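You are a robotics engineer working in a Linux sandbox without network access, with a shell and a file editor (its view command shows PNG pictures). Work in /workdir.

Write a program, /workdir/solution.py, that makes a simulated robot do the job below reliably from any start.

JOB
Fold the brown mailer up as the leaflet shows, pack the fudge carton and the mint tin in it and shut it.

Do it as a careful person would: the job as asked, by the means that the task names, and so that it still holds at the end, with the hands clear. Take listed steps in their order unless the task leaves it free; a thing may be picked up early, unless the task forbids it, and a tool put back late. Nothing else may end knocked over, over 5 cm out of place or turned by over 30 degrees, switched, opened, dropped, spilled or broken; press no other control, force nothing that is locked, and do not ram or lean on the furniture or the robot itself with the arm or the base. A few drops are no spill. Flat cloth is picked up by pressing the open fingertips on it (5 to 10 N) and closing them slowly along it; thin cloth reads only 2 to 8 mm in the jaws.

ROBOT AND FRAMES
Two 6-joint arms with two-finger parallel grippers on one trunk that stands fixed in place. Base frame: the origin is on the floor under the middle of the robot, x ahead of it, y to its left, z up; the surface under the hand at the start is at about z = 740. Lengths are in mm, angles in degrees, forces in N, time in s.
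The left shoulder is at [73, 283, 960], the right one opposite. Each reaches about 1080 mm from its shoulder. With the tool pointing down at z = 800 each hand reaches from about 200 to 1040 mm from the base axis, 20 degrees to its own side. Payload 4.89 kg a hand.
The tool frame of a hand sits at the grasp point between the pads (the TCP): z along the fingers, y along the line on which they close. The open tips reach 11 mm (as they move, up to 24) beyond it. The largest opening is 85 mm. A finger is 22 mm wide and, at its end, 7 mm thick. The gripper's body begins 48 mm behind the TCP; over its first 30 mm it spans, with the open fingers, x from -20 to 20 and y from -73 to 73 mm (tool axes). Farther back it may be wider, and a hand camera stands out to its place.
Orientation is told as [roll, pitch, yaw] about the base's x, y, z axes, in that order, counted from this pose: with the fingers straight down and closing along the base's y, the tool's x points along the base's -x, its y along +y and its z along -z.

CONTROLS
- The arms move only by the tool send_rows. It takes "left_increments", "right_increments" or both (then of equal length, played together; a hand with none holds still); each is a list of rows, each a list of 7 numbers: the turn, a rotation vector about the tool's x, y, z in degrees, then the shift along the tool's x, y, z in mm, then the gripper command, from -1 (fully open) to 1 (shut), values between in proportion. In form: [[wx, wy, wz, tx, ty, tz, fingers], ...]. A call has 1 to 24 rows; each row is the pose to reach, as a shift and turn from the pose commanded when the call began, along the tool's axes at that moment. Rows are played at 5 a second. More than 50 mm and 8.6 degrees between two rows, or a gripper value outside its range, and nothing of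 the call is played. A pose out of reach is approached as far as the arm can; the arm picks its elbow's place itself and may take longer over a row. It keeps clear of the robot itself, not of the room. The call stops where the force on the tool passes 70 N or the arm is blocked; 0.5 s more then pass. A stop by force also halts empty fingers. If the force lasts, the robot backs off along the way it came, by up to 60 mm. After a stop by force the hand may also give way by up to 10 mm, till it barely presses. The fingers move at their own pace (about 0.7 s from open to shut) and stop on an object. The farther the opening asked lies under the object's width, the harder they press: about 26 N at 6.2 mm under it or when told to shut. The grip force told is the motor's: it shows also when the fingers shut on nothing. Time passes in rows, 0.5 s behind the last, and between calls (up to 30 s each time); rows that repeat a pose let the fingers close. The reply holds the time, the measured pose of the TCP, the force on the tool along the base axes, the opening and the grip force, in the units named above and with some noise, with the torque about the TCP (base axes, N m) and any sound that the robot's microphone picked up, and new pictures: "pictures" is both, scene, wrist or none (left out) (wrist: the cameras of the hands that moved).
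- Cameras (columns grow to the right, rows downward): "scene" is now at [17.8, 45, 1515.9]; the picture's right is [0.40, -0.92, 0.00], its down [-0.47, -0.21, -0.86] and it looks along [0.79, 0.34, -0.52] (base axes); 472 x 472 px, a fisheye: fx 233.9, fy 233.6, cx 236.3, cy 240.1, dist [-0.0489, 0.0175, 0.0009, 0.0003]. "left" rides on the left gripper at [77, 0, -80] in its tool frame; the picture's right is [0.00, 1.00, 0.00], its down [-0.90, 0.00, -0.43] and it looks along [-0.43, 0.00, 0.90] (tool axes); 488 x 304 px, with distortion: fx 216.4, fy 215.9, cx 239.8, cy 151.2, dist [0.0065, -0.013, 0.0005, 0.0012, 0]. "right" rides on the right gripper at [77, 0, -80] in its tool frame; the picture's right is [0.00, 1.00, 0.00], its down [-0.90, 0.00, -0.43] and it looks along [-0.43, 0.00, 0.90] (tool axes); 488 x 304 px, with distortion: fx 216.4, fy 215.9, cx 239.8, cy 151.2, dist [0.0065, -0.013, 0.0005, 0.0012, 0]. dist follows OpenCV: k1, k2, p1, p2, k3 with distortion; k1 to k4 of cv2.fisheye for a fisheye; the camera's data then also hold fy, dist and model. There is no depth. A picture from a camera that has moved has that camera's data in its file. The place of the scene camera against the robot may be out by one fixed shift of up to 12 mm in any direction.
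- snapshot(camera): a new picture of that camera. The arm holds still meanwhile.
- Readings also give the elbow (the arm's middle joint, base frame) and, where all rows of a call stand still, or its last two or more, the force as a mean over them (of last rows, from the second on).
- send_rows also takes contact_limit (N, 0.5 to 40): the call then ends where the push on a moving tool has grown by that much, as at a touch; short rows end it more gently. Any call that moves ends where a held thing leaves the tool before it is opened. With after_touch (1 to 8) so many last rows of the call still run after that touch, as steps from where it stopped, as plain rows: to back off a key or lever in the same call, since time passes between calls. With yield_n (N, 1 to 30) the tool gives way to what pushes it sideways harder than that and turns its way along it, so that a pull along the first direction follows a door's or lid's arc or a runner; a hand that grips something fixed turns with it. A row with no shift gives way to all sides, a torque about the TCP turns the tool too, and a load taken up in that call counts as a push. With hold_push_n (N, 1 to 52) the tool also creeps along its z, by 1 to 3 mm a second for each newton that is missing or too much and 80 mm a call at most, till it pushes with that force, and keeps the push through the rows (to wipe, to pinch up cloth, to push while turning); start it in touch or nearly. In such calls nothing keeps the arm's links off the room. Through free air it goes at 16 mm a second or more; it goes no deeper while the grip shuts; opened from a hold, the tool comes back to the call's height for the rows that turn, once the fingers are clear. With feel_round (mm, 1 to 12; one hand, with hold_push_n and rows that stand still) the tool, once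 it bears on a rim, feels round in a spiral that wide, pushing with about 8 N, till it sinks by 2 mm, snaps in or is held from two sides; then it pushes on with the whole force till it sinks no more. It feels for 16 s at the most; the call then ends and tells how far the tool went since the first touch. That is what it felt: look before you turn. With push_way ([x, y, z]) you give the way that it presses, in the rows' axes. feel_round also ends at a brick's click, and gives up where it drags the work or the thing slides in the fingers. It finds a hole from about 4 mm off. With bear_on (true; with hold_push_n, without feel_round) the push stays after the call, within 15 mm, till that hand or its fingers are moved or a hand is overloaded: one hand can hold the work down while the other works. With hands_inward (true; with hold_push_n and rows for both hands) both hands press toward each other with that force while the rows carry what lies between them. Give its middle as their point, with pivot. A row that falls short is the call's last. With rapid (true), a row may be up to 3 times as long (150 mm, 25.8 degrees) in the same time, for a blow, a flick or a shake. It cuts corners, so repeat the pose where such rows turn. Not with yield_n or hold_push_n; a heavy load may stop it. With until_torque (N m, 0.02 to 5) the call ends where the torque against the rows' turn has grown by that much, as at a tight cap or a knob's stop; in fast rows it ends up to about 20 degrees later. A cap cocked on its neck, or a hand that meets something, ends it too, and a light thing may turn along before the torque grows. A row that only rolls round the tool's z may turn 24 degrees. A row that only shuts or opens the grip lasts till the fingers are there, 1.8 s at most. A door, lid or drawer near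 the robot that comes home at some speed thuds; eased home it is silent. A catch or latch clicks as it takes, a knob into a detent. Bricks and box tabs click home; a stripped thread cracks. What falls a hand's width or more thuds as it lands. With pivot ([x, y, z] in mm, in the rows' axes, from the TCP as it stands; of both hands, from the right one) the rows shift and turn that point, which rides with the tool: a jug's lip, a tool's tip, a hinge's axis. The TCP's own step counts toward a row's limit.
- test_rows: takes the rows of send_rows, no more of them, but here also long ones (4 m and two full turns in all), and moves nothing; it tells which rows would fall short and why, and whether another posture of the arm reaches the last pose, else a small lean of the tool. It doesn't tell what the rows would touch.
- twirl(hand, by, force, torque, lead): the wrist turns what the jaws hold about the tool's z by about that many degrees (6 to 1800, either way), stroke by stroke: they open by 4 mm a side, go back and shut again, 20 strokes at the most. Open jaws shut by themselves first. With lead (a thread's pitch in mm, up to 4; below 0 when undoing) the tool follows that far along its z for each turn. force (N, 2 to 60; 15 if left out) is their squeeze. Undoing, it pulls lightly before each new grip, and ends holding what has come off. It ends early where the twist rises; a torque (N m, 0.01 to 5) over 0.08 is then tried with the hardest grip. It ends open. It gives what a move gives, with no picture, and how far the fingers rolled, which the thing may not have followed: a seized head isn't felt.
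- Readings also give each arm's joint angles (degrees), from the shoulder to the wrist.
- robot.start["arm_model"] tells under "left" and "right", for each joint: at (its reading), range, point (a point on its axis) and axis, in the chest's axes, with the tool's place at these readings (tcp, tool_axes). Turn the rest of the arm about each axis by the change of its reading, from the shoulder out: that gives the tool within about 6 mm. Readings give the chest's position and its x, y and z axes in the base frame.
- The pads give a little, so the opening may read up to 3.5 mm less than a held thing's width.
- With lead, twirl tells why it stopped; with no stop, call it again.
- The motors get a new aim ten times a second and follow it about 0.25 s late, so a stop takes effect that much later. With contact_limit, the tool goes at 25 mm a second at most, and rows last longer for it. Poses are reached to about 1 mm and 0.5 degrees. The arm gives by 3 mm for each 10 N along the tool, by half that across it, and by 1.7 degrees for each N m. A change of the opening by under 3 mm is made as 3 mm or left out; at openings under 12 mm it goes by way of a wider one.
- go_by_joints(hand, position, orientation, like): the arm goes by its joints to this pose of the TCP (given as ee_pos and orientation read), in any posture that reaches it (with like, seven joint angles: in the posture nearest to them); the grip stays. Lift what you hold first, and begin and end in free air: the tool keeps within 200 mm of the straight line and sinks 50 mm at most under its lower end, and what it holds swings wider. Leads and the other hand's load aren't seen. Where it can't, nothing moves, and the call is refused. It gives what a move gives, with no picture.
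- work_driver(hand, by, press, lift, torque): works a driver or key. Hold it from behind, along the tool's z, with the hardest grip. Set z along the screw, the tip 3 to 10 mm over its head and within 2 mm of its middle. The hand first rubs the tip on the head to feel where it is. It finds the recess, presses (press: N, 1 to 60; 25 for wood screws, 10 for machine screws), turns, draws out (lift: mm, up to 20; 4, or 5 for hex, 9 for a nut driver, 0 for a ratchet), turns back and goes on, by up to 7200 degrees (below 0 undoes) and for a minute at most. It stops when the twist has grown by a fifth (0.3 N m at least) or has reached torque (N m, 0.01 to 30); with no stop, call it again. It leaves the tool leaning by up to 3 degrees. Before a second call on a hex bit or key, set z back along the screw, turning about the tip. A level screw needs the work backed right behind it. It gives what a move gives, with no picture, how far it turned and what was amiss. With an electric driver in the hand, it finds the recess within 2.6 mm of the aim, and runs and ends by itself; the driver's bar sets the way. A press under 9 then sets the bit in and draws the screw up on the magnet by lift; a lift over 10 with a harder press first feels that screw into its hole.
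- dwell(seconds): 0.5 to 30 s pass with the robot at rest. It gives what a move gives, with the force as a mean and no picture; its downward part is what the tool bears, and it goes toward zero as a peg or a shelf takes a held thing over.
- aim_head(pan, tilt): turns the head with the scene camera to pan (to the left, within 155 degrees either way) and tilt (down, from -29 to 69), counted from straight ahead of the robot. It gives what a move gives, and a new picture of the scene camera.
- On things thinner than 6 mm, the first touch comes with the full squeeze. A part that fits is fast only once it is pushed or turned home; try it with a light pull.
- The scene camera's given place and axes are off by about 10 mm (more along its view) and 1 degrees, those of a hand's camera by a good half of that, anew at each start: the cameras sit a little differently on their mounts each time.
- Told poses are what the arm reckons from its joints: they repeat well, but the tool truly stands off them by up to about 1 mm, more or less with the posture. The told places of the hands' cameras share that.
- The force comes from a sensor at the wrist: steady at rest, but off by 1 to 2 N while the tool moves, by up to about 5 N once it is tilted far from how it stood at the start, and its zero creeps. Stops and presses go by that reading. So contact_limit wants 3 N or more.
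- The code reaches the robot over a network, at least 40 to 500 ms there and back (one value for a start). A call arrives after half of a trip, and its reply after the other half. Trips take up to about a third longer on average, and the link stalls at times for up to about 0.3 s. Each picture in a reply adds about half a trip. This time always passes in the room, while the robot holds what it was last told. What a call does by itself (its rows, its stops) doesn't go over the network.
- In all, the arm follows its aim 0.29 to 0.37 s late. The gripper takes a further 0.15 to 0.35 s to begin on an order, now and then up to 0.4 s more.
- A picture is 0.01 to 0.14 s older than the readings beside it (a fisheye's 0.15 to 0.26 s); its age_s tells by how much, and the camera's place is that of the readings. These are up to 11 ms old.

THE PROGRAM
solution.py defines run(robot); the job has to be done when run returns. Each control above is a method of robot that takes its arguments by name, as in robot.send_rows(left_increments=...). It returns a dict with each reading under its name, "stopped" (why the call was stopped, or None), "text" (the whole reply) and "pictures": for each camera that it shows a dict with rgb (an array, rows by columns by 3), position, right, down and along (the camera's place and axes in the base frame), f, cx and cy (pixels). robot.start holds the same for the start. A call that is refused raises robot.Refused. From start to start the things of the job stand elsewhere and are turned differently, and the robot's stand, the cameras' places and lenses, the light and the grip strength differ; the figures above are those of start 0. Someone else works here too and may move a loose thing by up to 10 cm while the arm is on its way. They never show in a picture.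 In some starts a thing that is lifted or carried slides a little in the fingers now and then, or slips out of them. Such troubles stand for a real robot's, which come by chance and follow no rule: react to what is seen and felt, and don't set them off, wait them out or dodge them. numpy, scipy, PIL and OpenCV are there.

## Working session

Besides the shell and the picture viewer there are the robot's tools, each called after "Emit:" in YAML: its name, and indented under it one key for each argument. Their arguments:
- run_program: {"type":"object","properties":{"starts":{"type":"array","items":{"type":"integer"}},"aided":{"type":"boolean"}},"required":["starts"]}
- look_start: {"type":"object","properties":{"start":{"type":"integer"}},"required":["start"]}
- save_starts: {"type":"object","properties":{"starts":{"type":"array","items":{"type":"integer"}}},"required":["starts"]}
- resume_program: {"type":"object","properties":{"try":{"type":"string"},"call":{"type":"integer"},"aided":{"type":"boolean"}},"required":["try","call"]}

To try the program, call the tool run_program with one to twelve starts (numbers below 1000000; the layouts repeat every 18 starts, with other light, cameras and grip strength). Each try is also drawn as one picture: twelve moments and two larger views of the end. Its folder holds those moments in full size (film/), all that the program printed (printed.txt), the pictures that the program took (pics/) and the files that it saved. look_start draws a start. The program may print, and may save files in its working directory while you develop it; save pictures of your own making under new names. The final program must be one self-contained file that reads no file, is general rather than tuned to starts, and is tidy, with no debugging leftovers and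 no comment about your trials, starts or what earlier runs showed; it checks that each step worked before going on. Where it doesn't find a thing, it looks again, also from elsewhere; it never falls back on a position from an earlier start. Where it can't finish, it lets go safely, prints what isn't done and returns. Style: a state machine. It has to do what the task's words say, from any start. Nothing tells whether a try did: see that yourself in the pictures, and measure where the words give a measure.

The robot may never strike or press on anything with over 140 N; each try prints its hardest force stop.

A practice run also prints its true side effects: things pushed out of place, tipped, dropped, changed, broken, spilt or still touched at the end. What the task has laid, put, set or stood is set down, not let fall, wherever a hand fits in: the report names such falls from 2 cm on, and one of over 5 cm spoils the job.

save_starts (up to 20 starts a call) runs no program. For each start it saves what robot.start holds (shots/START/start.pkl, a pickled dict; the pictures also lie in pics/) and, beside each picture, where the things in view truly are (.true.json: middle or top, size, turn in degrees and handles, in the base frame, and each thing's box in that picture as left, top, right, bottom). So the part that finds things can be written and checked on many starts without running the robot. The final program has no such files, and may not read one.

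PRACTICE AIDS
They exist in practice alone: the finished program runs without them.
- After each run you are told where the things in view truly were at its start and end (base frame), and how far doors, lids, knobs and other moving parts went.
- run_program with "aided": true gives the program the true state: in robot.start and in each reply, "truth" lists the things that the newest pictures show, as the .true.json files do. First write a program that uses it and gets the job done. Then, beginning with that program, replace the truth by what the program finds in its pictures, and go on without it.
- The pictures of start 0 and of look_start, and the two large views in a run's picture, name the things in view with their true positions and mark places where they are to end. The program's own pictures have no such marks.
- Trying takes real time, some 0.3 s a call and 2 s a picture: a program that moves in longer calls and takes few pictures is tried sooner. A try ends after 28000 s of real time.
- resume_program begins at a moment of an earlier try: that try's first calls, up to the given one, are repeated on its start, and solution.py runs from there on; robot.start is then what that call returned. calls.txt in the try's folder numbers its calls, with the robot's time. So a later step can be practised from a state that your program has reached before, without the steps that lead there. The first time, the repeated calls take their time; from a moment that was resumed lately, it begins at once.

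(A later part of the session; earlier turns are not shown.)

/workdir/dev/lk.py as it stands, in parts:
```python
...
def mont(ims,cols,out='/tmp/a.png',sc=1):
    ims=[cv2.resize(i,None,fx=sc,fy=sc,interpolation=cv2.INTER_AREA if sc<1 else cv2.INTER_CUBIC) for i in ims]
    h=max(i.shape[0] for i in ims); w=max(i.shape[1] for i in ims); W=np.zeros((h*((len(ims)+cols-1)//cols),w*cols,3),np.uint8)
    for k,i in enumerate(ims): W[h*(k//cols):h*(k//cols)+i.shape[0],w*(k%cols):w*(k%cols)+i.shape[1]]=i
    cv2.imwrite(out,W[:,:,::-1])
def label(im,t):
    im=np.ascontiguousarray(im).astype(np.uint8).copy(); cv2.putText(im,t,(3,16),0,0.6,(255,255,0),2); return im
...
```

View /tmp/a.png

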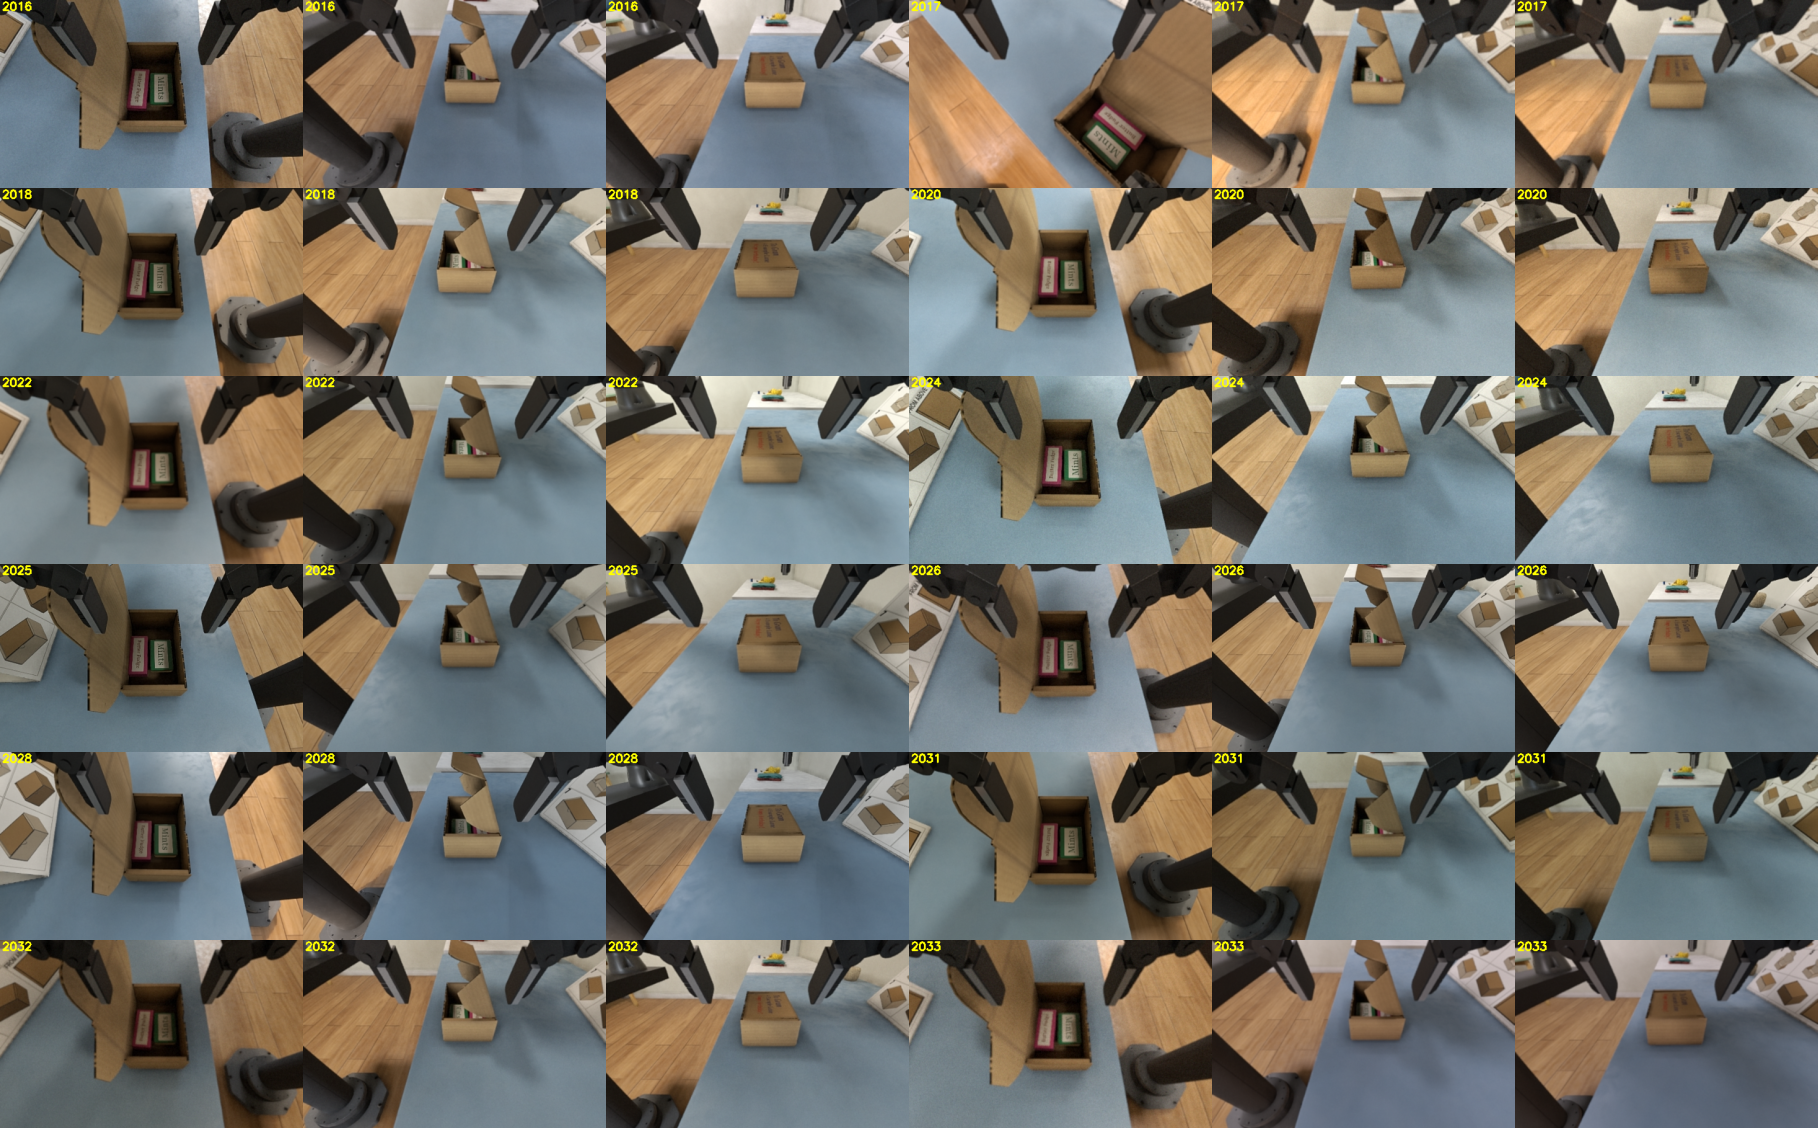

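```bash
cd /workdir; cmp solution.py dev/final_v4.py && echo same; cat dev/pk.py; echo ------; cat dev/sig.py; echo -----; ls -d */061* 2>/dev/null | head -20; ls
```

```text
same
from lk import *; import sys,os
ims=[]
for s in sys.argv[1:]:
    run=glob.glob(f'/workdir/runs/05[67]_start{s}')[0]
    P=sorted(glob.glob(run+'/pics/*_left.png')+glob.glob(run+'/pics/*_right.png'),key=lambda f:int(os.path.basename(f).split('_')[0]))
    n={'103':20,'106':21,'107':20,'110':19,'112':20,'115':21}.get(s,17)
    Q=P[-6-n+3:-7]
    row=[label(cv2.imread(f)[:,:,::-1],s+' '+os.path.basename(f)[:5]) for f in Q]
    ims+=row+[np.zeros_like(row[0])]*(18-len(row))
mont(ims,9,sc=.43)
------
import glob,sys,re,json,os,numpy as np
for run in sorted(glob.glob('/workdir/runs/061_*')):
    L=[l.split() for l in open(run+'/calls.txt')]
    t=[float(l[1]) for l in L]; k=[l[3] for l in L]
    dw=[(i,round(t[i]-t[i-1])) for i in range(1,len(L)) if k[i]=='dwell']
    snaps=lambda a,b:k[a:b].count('snapshot')
    idx=[0]+[i for i,_ in dw]+[len(L)]
    print(run[-3:],'heads',k.count('aim_head'),'dwells',''.join(str(d) for _,d in dw),'looks',[snaps(a,b) for a,b in zip(idx,idx[1:])],'moves',[k[a:b].count('send_rows') for a,b in zip(idx,idx[1:])][9:12], {' '.join(l[4:]) for l in L}-{''})
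-----
runs/061_start2016
runs/061_start2017
runs/061_start2018
runs/061_start2020
runs/061_start2022
runs/061_start2024
runs/061_start2025
runs/061_start2026
runs/061_start2028
runs/061_start2031
runs/061_start2032
runs/061_start2033
__pycache__
dev
m.png
pics
runs
shots
solution.py
start0
```

```bash
cd /workdir; wc -l solution.py; grep -n "^class \|^def \|    def " solution.py
```

```text
1510 solution.py
20:class Trouble(Exception):
24:class Blocked(Trouble):
28:def vec(*values):
32:def sin(angle):
36:def cos(angle):
40:def wrap(angle, period=360):
44:def norm(vector):
48:def unit(vector):
52:def turned(rotation_vector):
56:def rotation_vector(matrix):
60:def heading(azimuth):
64:def raised(direction, angle):
69:class Frame:
72:    def __init__(self, x=0.0, y=0.0, yaw=0.0, side=1):
77:    def to_base(self, points):
80:    def from_base(self, points):
97:def cut_blank():
99:    def both_halves(half):
125:def rim(outline):
136:class Mailer:
139:    def __init__(self, x, y, yaw):
143:    def __getitem__(self, key):
146:    def __setitem__(self, key, value):
149:    def put(self, x, y, yaw):
152:    def place(self):
155:    def frame(self, side=1):
158:    def panel_poses(self):
170:    def slabs(self):
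176:class Item:
180:    def __init__(self, name, size, tint, band):
185:    def middle(self):
188:    def slabs(self):
193:class Table:
196:    def __init__(self, edge, right, left):
199:    def top(self):
204:    def spots(self):
224:def tip_length(gap):
229:def pointing(camera, lean=0, toward=0):
234:def pointing_from(wrist, closing):
241:def backed(aim, distance, gap=None):
246:def opened(aim, gap):
251:def mirrored(aim):
256:def lean_and_roll(axes, hand):
265:def turning(start, end, hand):
276:def stretch(points, side):
281:def tool_pose(reply, hand):
286:def pose_for(aim, frame):
292:def hand_parts(reply, hand):
306:class Hands:
309:    def __init__(self, robot):
316:    def call(self, control, **arguments):
321:    def opening(self, hand):
324:    def force(self, hand, frame):
327:    def settle(self, hand):
332:    def aim(self, hand, frame, measured=False):
337:    def rows_through(self, frame, paths, step, turn):
356:    def increment(self, hand, frame, aim):
361:    def play(self, frame, rows, touch):
379:    def move(self, frame, paths, step=STEP, turn=TURN, touch=None, carrying=False):
397:class View:
400:    def __init__(self, picture, mount=None):
410:    def depth(self, points):
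413:    def project(self, points):
430:def sample(image, pixels):
434:def grid(xs, ys, height):
438:def chroma(rgb):
444:def blank_stencil(yaw, cell):
454:def match_blank(evidence, points, yaws):
465:def disc(radius):
469:def cover(view, outlines):
477:class Sight:
481:    def __init__(self, view, thing, inside, outside, signal):
485:    def projected(self):
490:    def silhouette(self):
493:    def overlap(self):
496:    def misfit(self):
504:    def match(self, radius):
529:class HandView(View):
532:    def __init__(self, reply, hand, mount, table):
550:def without_specks(mask, radius):
554:def distance_to(mask):
558:def sight_of_mailer(view, box):
566:def sight_of_item(view, item):
580:def unknowns_of(thing, keys, belief=1.0):
584:def values_of(unknowns):
588:def nudge(unknown, amount):
592:def climb(sights, unknowns, steps):
594:    def merit():
614:def refine(sights, unknowns, radii):
631:class Eyes:
632:    def __init__(self):
636:    def view(self, reply, hand):
639:    def calibrate(self, views, box):
647:    def fit_mailer(self, views, box, free, otherwise=(), tolerance=0.02):
665:    def fit_item(self, view, item):
678:    def survey(self, picture, items):
713:def nose(axes, normal):
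720:def bearing(point, normal, axes):
725:def shifted(aim, shift):
729:def pinning(side):
734:def front_pinch(angle, floor=0):
740:def front_hold(angle=88):
746:def back_push(angle):
752:def ear_push(end, wall, angle, reach, loose):
760:def back_ear_pinch(wall):
765:def inner_push(outer, bend, lean):
773:def rolling(height, lean, gap, outer=90):
779:def side_pinch():
784:def wing_pinch(lid, angle):
792:def wing_plough(lid, angle, behind, reach=31):
802:def flap_pinch(lid, angle, slant):
809:def straddling(point, slope, gap, finger):
815:def flap_push(lid, angle):
821:def lid_push(lid, slope, gap):
847:def hand_of(side):
851:class Job:
854:    def __init__(self, robot):
867:    def run(self, state="survey"):
878:    def step(self, state):
888:    def worker(self):
892:    def holder(self):
896:    def frame(self):
899:    def work(self, *path, **options):
902:    def hold(self, *path, **options):
905:    def wait(self, seconds):
908:    def rest(self, *hands):
912:    def pinch(self, hand, aim, gap, distance, via=()):
919:    def release(self, hand, distance, gap=40, then=()):
925:    def press(self, frame, aims, force):
934:    def views(self, *hands):
937:    def overlook(self, *free, otherwise=(), first=None):
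946:    def finished(self, fold, following):
952:    def pair(self, *names):
957:    def survey(self):
966:    def calibrate(self):
985:    def start_place(self):
990:    def work_place(self):
994:    def clear_table(self):
1000:        def room(point):
1017:    def line_up(self):
1029:    def drag(self):
1057:    def front_wall(self):
1085:    def back_wall(self):
1098:    def push_back(self):
1117:    def turn_to_front(self):
1129:    def take_hold(self):
1142:    def hand_over(self):
1155:    def ears(self):
1167:    def fold_ear(self, end, wall, start):
1169:        def push(angle, reach):
1181:    def straighten(self):
1193:    def outer_wall(self):
1213:    def inner_wall(self):
1233:    def seat_tabs(self, clicks):
1242:    def let_go(self):
1248:    def find(self, item):
1258:    def draw_in(self, item, way):
1267:    def pick(self, item, across):
1292:    def carry(self, item, frame, way, goal):
1306:    def in_box(self, item):
1310:    def pack(self):
1325:    def check_item(self):
1347:    def slide(self):
1349:        def fingertips(x, y, turn):
1369:    def lid_slope(self):
1372:    def hold_side(self):
1385:    def look_at_wing(self, angle):
1394:    def turn_wing(self):
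1408:    def plough_wing(self):
1429:    def flap(self):
1431:        def grip(lid, angle):
1452:    def shut(self):
1488:    def draw_back(self, *hands):
1502:    def let_go_safely(self):
1509:def run(robot):
```

```bash
cd /workdir; sed -n 1190,1370p solution.py; cat dev/lk.py | head -40; cd dev; python3 sig.py
```

```text
    # Pictures 4 and 5: side walls

    def outer_wall(self):
        """Tip the box to get a finger under the side, then raise the side and bend its inner wall over."""
        level, tip = front_hold(), turned(Y * -5)
        tipped = Aim(tip @ (level.tip + X * HALF_WIDTH) - X * HALF_WIDTH, tip @ level.axes)
        beside = Aim((270, 8, 80), pointing(180, 45, 0), SHUT)
        self.hands.move(self.frame, {self.holder: [tipped], self.worker: [beside]})
        self.work(Aim((235, 8, 12)), Aim((206, 8, 8)), STAY, step=12)
        self.hands.move(self.frame, {self.holder: [level, STAY], self.worker: [Aim((200, 8, 24))]}, step=5, turn=2)
        course = ((14, 32, 45), (22, 45, 45), (35, 56, 45), (50, 64, 42), (66, 70, 25), (82, 72, 12), (91, 90, 5))
        self.work(*(inner_push(*at) for at in course), inner_push(84, 112, 5), turn=5, step=8)
        self.wait(4)
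        course = ((82, 62, 12), (66, 54, 25), (52, 46, 35))
        self.work(*(inner_push(*at) for at in course), Aim((200, 8, 110)), step=12, turn=5)
        self.work(Aim((200, 0, 170)))
        self.box.state.update(zip(self.pair("outer", "ridge", "inner"), (49, 45, 15)))
        self.overlook("back", "lid", *self.pair("outer", "ridge"))
        if self.box["outer", self.side] < 30:
            return "outer_wall"
        return self.finished("outer_wall", "inner_wall")

    def inner_wall(self):
        """Stand the outer wall up with one finger and roll the inner wall down with the other."""
        self.work(Aim((230, 0, 170)), Aim((177, 0, 146), pointing(-90, 57, 0), OPEN), Aim((147, 0, 92)), STAY)
        self.hands.settle(self.worker)
        self.work(*(rolling(54.4, 57, OPEN, outer) for outer in (36, 52, 64, 76, 84, 90)), STAY, step=8)
        clicks = self.hands.clicks
        course = ((55, 57, 68), (55, 57, 52), (55, 40, 50), (55, 25, 50), (53, 10, 51), (43, 0, 52), (30, 0, 45),
                  (20, 0, 35), (14, 0, 26), (12, 0, 18))
        self.work(*(rolling(*at) for at in course), step=4, turn=4)
        self.work(rolling(12, 0, 9.5), STAY, Aim(gap=4), STAY, STAY, Aim(gap=14), STAY, STAY, STAY, step=2)
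        self.seat_tabs(clicks)
        self.work(Aim(gap=25), STAY, STAY, STAY)
        self.work(backed(self.hands.aim(self.worker, self.frame), 100))
        parts = ("back", *self.pair("outer", "ridge", "inner", "front ear", "back ear"))
        self.box.state.update(zip(parts, (89, 90, 88, 92, 90, 90)))
        self.overlook("lid", *self.pair("outer"), otherwise=[dict(zip(parts, (80, 50, 41, 70)))])
        if self.box["outer", self.side] < 80:
            return "inner_wall"
        return self.finished("inner_wall", "let_go")

    def seat_tabs(self, clicks):
        """Press the wall's ridge down with the palm, and squeeze the wall till its tabs have clicked."""
        tilted = pointing(-90, 40, -90)
        self.work(Aim((84.8, 15, 26), pointing(-90, 20, -90)), Aim((84.8, 34, 25), tilted), step=4, turn=4)
        self.work(Aim((84.8, 34, 1)), STAY, STAY, step=2)
        for gap in (4, 22) * 3:
            if self.hands.clicks == clicks:
                self.work(Aim(gap=gap), *[STAY] * 5)

    def let_go(self):
        self.release(self.holder, 130)
        return "pack"

    # Packing

    def find(self, item):
        """Look at an item from above with the working hand; from higher up if it is not in sight."""
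        for height, camera in ((130, 180), (260, 180), (130, 180), (260, 180 + 70 * self.side), (130, 180)):
            far = np.clip((stretch(item.middle(), self.side) - 780) / 5, 0, 30)
            above = ROOM.from_base(item.middle()) + vec(-far * height / 65, 0, height)
            self.hands.move(ROOM, {self.worker: [Aim(above, pointing(camera, far, 180), OPEN), STAY]})
            if self.eyes.fit_item(*self.views(self.worker), item) and height < 200:
                return
        raise Trouble("the %s is not to be seen" % item.name)

    def draw_in(self, item, way):
        """Drag an item along the table under one fingertip."""
        pin = Aim(ROOM.from_base(item.middle()) + Z * (item.size[2] + 1), pointing(180, 30, 180), SHUT)
        self.hands.move(ROOM, {self.worker: [shifted(pin, Z * 60)]})
        if self.press(ROOM, {self.worker: pin}, 7):
            self.hands.move(ROOM, {self.worker: [shifted(self.hands.aim(self.worker, ROOM), way), STAY]}, step=12)
            item.state.update(zip("xy", item.middle() + way))
        self.hands.move(ROOM, {self.worker: [shifted(self.hands.aim(self.worker, ROOM), Z * 60)]})

    def pick(self, item, across):
        """Grip an item across its length (0) or width (1). True if it is in the fingers."""
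        hand, width = self.worker, item.size[across]
        self.find(item)
        if stretch(item.middle(), self.side) > 860:
            self.draw_in(item, -X * (stretch(item.middle(), self.side) - 760))
            return False
        yaw = item.state["yaw"] + 90 * (1 - across)
        roll, seen = EASY_ROLL[hand] + wrap(yaw - EASY_ROLL[hand], 180), item.middle()
        hover = Aim(ROOM.from_base(seen) + Z * (70 if item.foot else 45), pointing(roll + 180), min(OPEN, width + 24))
        self.hands.move(ROOM, {hand: [hover, STAY]})
        if not self.eyes.fit_item(*self.views(hand), item) or norm(item.middle() - seen) > 12:
            self.hands.move(ROOM, {hand: [shifted(hover, Z * 60)]})
            return False
        roll += wrap(item.state["yaw"] + 90 * (1 - across) - roll, 180)
        grip = Aim(ROOM.from_base(item.middle()) + Z * (item.foot + GRIP_HEIGHT), pointing(roll + 180))
        self.hands.move(ROOM, {hand: [Aim(grip.tip * (1, 1, 0) + Z * (hover.tip[2] - 10), grip.axes), STAY]})
        self.hands.settle(hand)
        if self.hands.move(ROOM, {hand: [grip]}, touch=8):
            self.hands.move(ROOM, {hand: [Aim(gap=width + 8), STAY, Aim(gap=width - 2.5), STAY, STAY, STAY]})
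            self.loaded = abs(self.hands.opening(hand) - width + 1) < 3 and self.hands.reply[hand + "_grasp_force"] > 3
        if not self.loaded:
            self.hands.move(ROOM, {hand: [Aim(gap=hover.gap), STAY, STAY, shifted(grip, Z * 100)]})
        return self.loaded

    def carry(self, item, frame, way, goal):
        """Take the held item over these waypoints and set it down with its middle at the goal."""
        hand, width = self.worker, self.hands.gap[self.worker] + 2.5
        lift = shifted(self.hands.aim(hand, frame), Z * 14)
        way = [lift, *way, shifted(goal, Z * (GRIP_HEIGHT + 12)), STAY]
        if self.hands.move(frame, {hand: way}, step=25, carrying=True):
            self.hands.settle(hand)
            self.hands.move(frame, {hand: [shifted(goal, Z * (GRIP_HEIGHT - 1))]}, touch=4, carrying=True)
            self.hands.move(frame, {hand: [Aim(gap=min(OPEN, width + 3.5)), STAY, STAY, STAY]})
        self.loaded = False
        here = self.hands.aim(hand, frame).tip
        item.state.update(zip("xy", frame.to_base(here)))
        self.hands.move(frame, {hand: [Aim(vec(*here[:2], 130))]}, step=25)

    def in_box(self, item):
        """An item's x, y and turn in the box's frame."""
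        return *self.frame.from_base(item.middle())[:2], self.side * wrap(item.state["yaw"] - self.box["yaw"], 180)

    def pack(self):
        """Set the next item down in the box, lengthwise from side to side."""
        item, across, *_ = self.to_pack[0]
        self.side = 1 if item.state["y"] < self.box["y"] else -1
        self.rest(self.holder)
        self.overlook("lid")
        if not self.pick(item, across):
            return "pack"
        axes, y = pointing(0 if across else -90), min(0, (FLAP_SLOT + self.room) / 2 + 1)
        start = self.frame.from_base(item.middle())
        beside = [Aim((200, -20, GRIP_HEIGHT + 14), axes)] if start[0] > 200 or start[1] > HALF_DEPTH else []
        rise = Aim(vec(*(beside[0].tip if beside else start)[:2], 88))
        self.carry(item, self.frame, [*beside, rise, Aim((0, y, 88), axes)], Aim(vec(0, y, CARD), axes))
        return "check_item"

    def check_item(self):
        """The item has to lie in the box and leave room for the next item, the wings and the flap."""
        berth = self.to_pack[0]
        item = berth.item
        self.overlook("lid")
        item.foot = CARD
        seen = self.eyes.fit_item(*self.views(self.worker), item)
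        x, y, turn = self.in_box(item)
        if abs(x) > HALF_WIDTH or abs(y) > HALF_DEPTH:
            item.foot = 0
        if not (seen and item.foot):
            return "pack"
        outline = self.frame.from_base(item.slabs()[0][0])
        if np.abs(outline[:, 0]).max() > 71 or outline[:, 1].min() < berth.front:
            return "slide" if abs(turn) < 25 else "pack"
        self.to_pack, self.room = self.to_pack[1:], outline[:, 1].min()
        self.rest(self.worker)
        if self.to_pack:
            return "pack"
        self.side = -1
        return "hold_side"

    def slide(self):
        """Slide the item to its place under two fingertips, while the other hand holds the box down."""
        def fingertips(x, y, turn):
            axes = pointing(turn - 90, np.interp(y, (-30, 30), (0, 22)), turn - 90)
            return bearing(vec(x, y - 8, CARD / 2 + item.size[2]), Z, axes)._replace(gap=44)

        item, goal = self.to_pack[0].item, self.to_pack[0].slide_to
        first, last = fingertips(*self.in_box(item)), fingertips(0, goal, 0)
        pin = bearing(vec(-85, 0, CARD / 2 + WALL), Z, pointing(180, 40, 180))
        self.hands.move(self.frame, {self.holder: [shifted(pin, vec(-80, 0, 80)), shifted(pin, Z * 30)],
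                                     self.worker: [shifted(first, vec(0, -15, 110)), shifted(first, Z * 70)]})
        self.press(self.frame, {self.holder: pin}, 12)
        if self.press(self.frame, {self.worker: first}, 7):
            self.work(shifted(last, -Z * 7 / STIFFNESS), STAY, step=5)
        here = self.hands.aim(self.worker, self.frame)
        self.work(shifted(here, Z * 15), shifted(here, vec(0, -30, 120)), step=25)
        self.hold(shifted(pin, Z * 20), shifted(pin, vec(-100, 0, 80)))
        self.rest(self.holder)
        return "check_item"

    # Pictures 6 and 7: wings, flap and lid

    def lid_slope(self):
        return self.box["back"] + self.box["lid"]
import glob,pickle,numpy as np,cv2
def looks(run):
    return [pickle.load(open(f,'rb')) for f in sorted(glob.glob(f'/workdir/runs/{run}/look_*.pkl'))]
def mont(ims,cols,out='/tmp/a.png',sc=1):
    ims=[cv2.resize(i,None,fx=sc,fy=sc,interpolation=cv2.INTER_AREA if sc<1 else cv2.INTER_CUBIC) for i in ims]
    h=max(i.shape[0] for i in ims); w=max(i.shape[1] for i in ims); W=np.zeros((h*((len(ims)+cols-1)//cols),w*cols,3),np.uint8)
    for k,i in enumerate(ims): W[h*(k//cols):h*(k//cols)+i.shape[0],w*(k%cols):w*(k%cols)+i.shape[1]]=i
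    cv2.imwrite(out,W[:,:,::-1])
def label(im,t):
    im=np.ascontiguousarray(im).astype(np.uint8).copy(); cv2.putText(im,t,(3,16),0,0.6,(255,255,0),2); return im
def load():
    src=''.join(open(f).read() for f in sorted(glob.glob('/workdir/dev/src/[a-f]_*.py')))
    z=open('/workdir/dev/src/z_dev.py').read(); z=z[:z.index('class Spy')]
    G={}; exec(compile(src+z,'src','exec'),G); return G
def overlay(sight,t='',ev=False,sc=2):
    im=sight.view.rgb.copy()
    if ev: im=im*.6+100*np.dstack([sight.inside,0*sight.inside,sight.outside])
    im=cv2.resize(im.astype(np.uint8),None,fx=sc,fy=sc,interpolation=cv2.INTER_CUBIC)
    m=np.zeros(im.shape[:2],np.uint8)
    for s in sight.projected(): cv2.fillConvexPoly(m,cv2.convexHull(np.round(((s.reshape(-1,2)+.5)*sc-.5)*16).astype(np.int32)),1,shift=4)
    im[(m>0)&(cv2.erode(m,np.ones((3,3)))==0)]=(0,255,0)
    return label(im,t)
RUNS=['039_start0','042_start16','042_start9','042_start15','045_start2','045_start7']
EDGE={0:512,16:612,9:412,15:612,2:562,7:462}
def eyes_for(G,run,mounts=True):
    e=G['Eyes'](); e.table=G['Table'](EDGE[int(run.split('start')[1])%18]+5,-620,620)
    if mounts: e.mounts=pickle.load(open('/workdir/dev/mounts.pkl','rb'))[run]
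    return e
016 heads 1 dwells 5946666555546 looks [22, 0, 1, 2, 0, 2, 0, 2, 2, 20, 2, 1, 2, 1] moves [90, 20, 10] set()
017 heads 1 dwells 5946666555546 looks [26, 0, 1, 2, 0, 2, 0, 2, 2, 17, 2, 2, 2, 1] moves [92, 20, 11] set()
018 heads 1 dwells 5946666455546 looks [18, 0, 1, 2, 0, 2, 0, 2, 2, 21, 2, 1, 2, 1] moves [103, 20, 10] set()
020 heads 1 dwells 5946666555546 looks [26, 0, 1, 2, 0, 2, 0, 2, 2, 22, 2, 1, 2, 1] moves [97, 20, 10] set()
022 heads 1 dwells 5946666555546 looks [21, 0, 1, 2, 0, 2, 0, 2, 2, 25, 2, 1, 2, 1] moves [104, 20, 10] set()
024 heads 1 dwells 5946666555546 looks [25, 0, 1, 2, 0, 2, 0, 2, 2, 25, 2, 1, 2, 1] moves [105, 20, 10] set()
025 heads 1 dwells 5946666555546 looks [22, 0, 1, 2, 0, 2, 0, 2, 2, 20, 2, 1, 2, 1] moves [92, 20, 10] set()
026 heads 1 dwells 5946666555546 looks [26, 0, 1, 2, 0, 2, 0, 2, 2, 17, 2, 1, 2, 1] moves [85, 20, 10] set()
028 heads 1 dwells 5946666555546 looks [24, 0, 1, 2, 0, 2, 0, 2, 2, 17, 2, 1, 2, 1] moves [88, 20, 10] set()
031 heads 1 dwells 5946666555546 looks [28, 0, 1, 2, 0, 2, 0, 2, 2, 17, 2, 1, 2, 1] moves [88, 20, 10] set()
032 heads 1 dwells 5946666445446 looks [20, 0, 1, 2, 0, 2, 0, 2, 2, 21, 2, 1, 2, 1] moves [106, 20, 10] set()
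033 heads 1 dwells 5946666555446 looks [23, 0, 1, 2, 0, 2, 0, 2, 2, 17, 2, 1, 2, 1] moves [85, 20, 10] set()
```

```bash
cd /workdir/runs; ls 061_start2022; ls 061_start2022/pics | grep png | tr '\n' ' '; echo; tail -n 110 061_start2022/calls.txt | awk '{printf "%s:%s:%s ", $1,$2,$4}'
```

```text
calls.txt
film
film.png
pics
printed.txt
solution.py
000_left.png 000_right.png 000_scene.png 002_scene.png 004_right.png 007_right.png 009_right.png 012_right.png 014_right.png 018_left.png 021_left.png 023_left.png 026_left.png 028_left.png 032_right.png 035_right.png 046_right.png 050_left.png 051_right.png 060_left.png 061_right.png 070_left.png 071_right.png 074_left.png 075_right.png 108_left.png 123_left.png 128_left.png 143_left.png 149_right.png 163_right.png 170_right.png 184_right.png 189_left.png 203_left.png 219_left.png 224_right.png 243_right.png 247_left.png 249_left.png 251_left.png 256_left.png 258_left.png 260_left.png 270_left.png 271_left.png 283_left.png 284_left.png 288_right.png 291_right.png 293_right.png 300_right.png 301_right.png 304_right.png 306_right.png 308_right.png 318_right.png 319_right.png 322_left.png 342_left.png 347_right.png 366_right.png 380_left.png 381_right.png 393_right.png 
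235:584.8:send_rows 236:586.8:send_rows 237:588.4:send_rows 238:592.4:send_rows 239:596.3:send_rows 240:596.5:snapshot 241:596.8:snapshot 242:600.4:send_rows 243:601.4:send_rows 244:605.1:send_rows 245:605.3:snapshot 246:609.0:send_rows 247:609.2:snapshot 248:613.0:send_rows 249:613.3:snapshot 250:614.6:send_rows 251:616.4:send_rows 252:618.5:send_rows 253:621.6:send_rows 254:623.4:send_rows 255:626.6:send_rows 256:626.8:snapshot 257:627.2:snapshot 258:628.3:send_rows 259:629.5:send_rows 260:629.7:snapshot 261:633.6:send_rows 262:633.8:snapshot 263:636.1:send_rows 264:636.3:snapshot 265:637.7:send_rows 266:639.5:send_rows 267:641.5:send_rows 268:647.0:send_rows 269:648.3:send_rows 270:649.9:send_rows 271:651.7:send_rows 272:655.3:send_rows 273:655.5:snapshot 274:655.9:snapshot 275:659.4:send_rows 276:663.0:send_rows 277:663.2:snapshot 278:666.8:send_rows 279:670.6:send_rows 280:673.9:send_rows 281:675.1:send_rows 282:676.1:send_rows 283:681.1:send_rows 284:684.6:send_rows 285:689.4:send_rows 286:691.4:send_rows 287:693.9:send_rows 288:697.5:send_rows 289:703.1:send_rows 290:704.9:send_rows 291:709.6:dwell 292:712.7:send_rows 293:717.3:send_rows 294:719.5:send_rows 295:719.8:snapshot 296:721.9:send_rows 297:725.8:send_rows 298:728.7:send_rows 299:732.3:send_rows 300:732.5:snapshot 301:736.0:send_rows 302:739.9:send_rows 303:743.1:send_rows 304:744.3:send_rows 305:745.3:send_rows 306:750.4:send_rows 307:753.8:send_rows 308:758.6:send_rows 309:760.7:send_rows 310:763.9:send_rows 311:767.5:send_rows 312:773.1:send_rows 313:774.4:send_rows 314:779.1:dwell 315:782.1:send_rows 316:786.8:send_rows 317:789.1:send_rows 318:789.3:snapshot 319:791.5:send_rows 320:796.3:send_rows 321:799.5:send_rows 322:803.9:send_rows 323:806.3:send_rows 324:810.1:send_rows 325:812.1:send_rows 326:815.8:dwell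 327:817.0:send_rows 328:823.3:send_rows 329:824.5:send_rows 330:828.5:send_rows 331:828.7:snapshot 332:829.1:snapshot 333:834.9:send_rows 334:836.7:send_rows 335:840.7:send_rows 336:846.4:send_rows 337:852.0:send_rows 338:855.1:send_rows 339:860.8:dwell 340:863.6:send_rows 341:866.8:send_rows 342:868.4:send_rows 343:868.6:snapshot 344:873.0:send_rows 
```

```bash
cd /workdir/dev; cat > pk61.py <<'E'
from lk import *; import sys,os
N={'2016':20,'2017':17,'2018':21,'2020':22,'2022':25,'2024':25,'2025':20,'2032':21}
out=sys.argv[1]; ims=[]
for s in sys.argv[2:]:
    run=f'/workdir/runs/061_start{s}'
    P=sorted(glob.glob(run+'/pics/*_left.png')+glob.glob(run+'/pics/*_right.png'),key=lambda f:int(os.path.basename(f).split('_')[0]))
    tail=7 if s=='2017' else 6
    Q=P[-tail-N[s]+3:-tail-1]
    row=[label(cv2.imread(f)[:,:,::-1],s+' '+os.path.basename(f)[:5]) for f in Q]
    ims+=row+[np.zeros_like(row[0])]*(-len(row)%6)
mont(ims,6,out=out,sc=.62)
E
python3 pk61.py /tmp/a.png 2022 2024; python3 pk61.py /tmp/b.png 2016 2018 2020; python3 pk61.py /tmp/c.png 2025 2032 2017
python3 - <<'E'
import glob
for run in sorted(glob.glob('/workdir/runs/061_*')):
    L=[l.split() for l in open(run+'/calls.txt')]
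    k=[l[3] for l in L]; d=[i for i,x in enumerate(k) if x=='dwell']
    s=''.join('L' if x=='snapshot' else '.' for x in k[d[8]+1:d[9]])
    print(run[-4:],s)
E
```

```text
2016 ....L.............L....L...........L...L.L.L.........LL..........LL...L.L.L...L.L.L.........LL..L.............
2017 ....L...............L....L................L...L.L.L.........LL..........LL...L.L.L.........LL..L.............
2018 ....L...............L....L.............L...L.L.L........LL..........LL...L.L......L.L.......L.L.L.........LL..L.............
2020 ....L...............L....L...........L...L.L.L......LL..L.L.L.........LL..........LL...L.L.L.........LL..L.............
2022 ....L.............L....L................L...L.L.L...L.L.L.........LL..........LL...L.L.L......LL..L.L.L........LL..L.............
2024 ....L...............L....L...............L...L.L.L...L.L.L.........LL..........LL...L.L.L......LL..L.L.L........LL..L.............
2025 ....L.............L....L..............L...L.L.L........LL..........LL...L.L.L...L.L.L.........LL..L.............
2026 ....L.............L....L...........L...L.L.L.........LL..........LL...L.L.L.........LL..L.............
2028 ....L.............L....L..............L...L.L.L.........LL..........LL...L.L.L.........LL..L.............
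2031 ....L.............L....L..............L...L.L.L.........LL..........LL...L.L.L.........LL..L.............
2032 ....L................L....L.............L...L.L.......L.L.L.........LL..........LL...L.L.......L.L.L.........LL..L.............
2033 ....L.............L....L...........L...L.L.L.........LL..........LL...L.L.L.........LL..L.............
```

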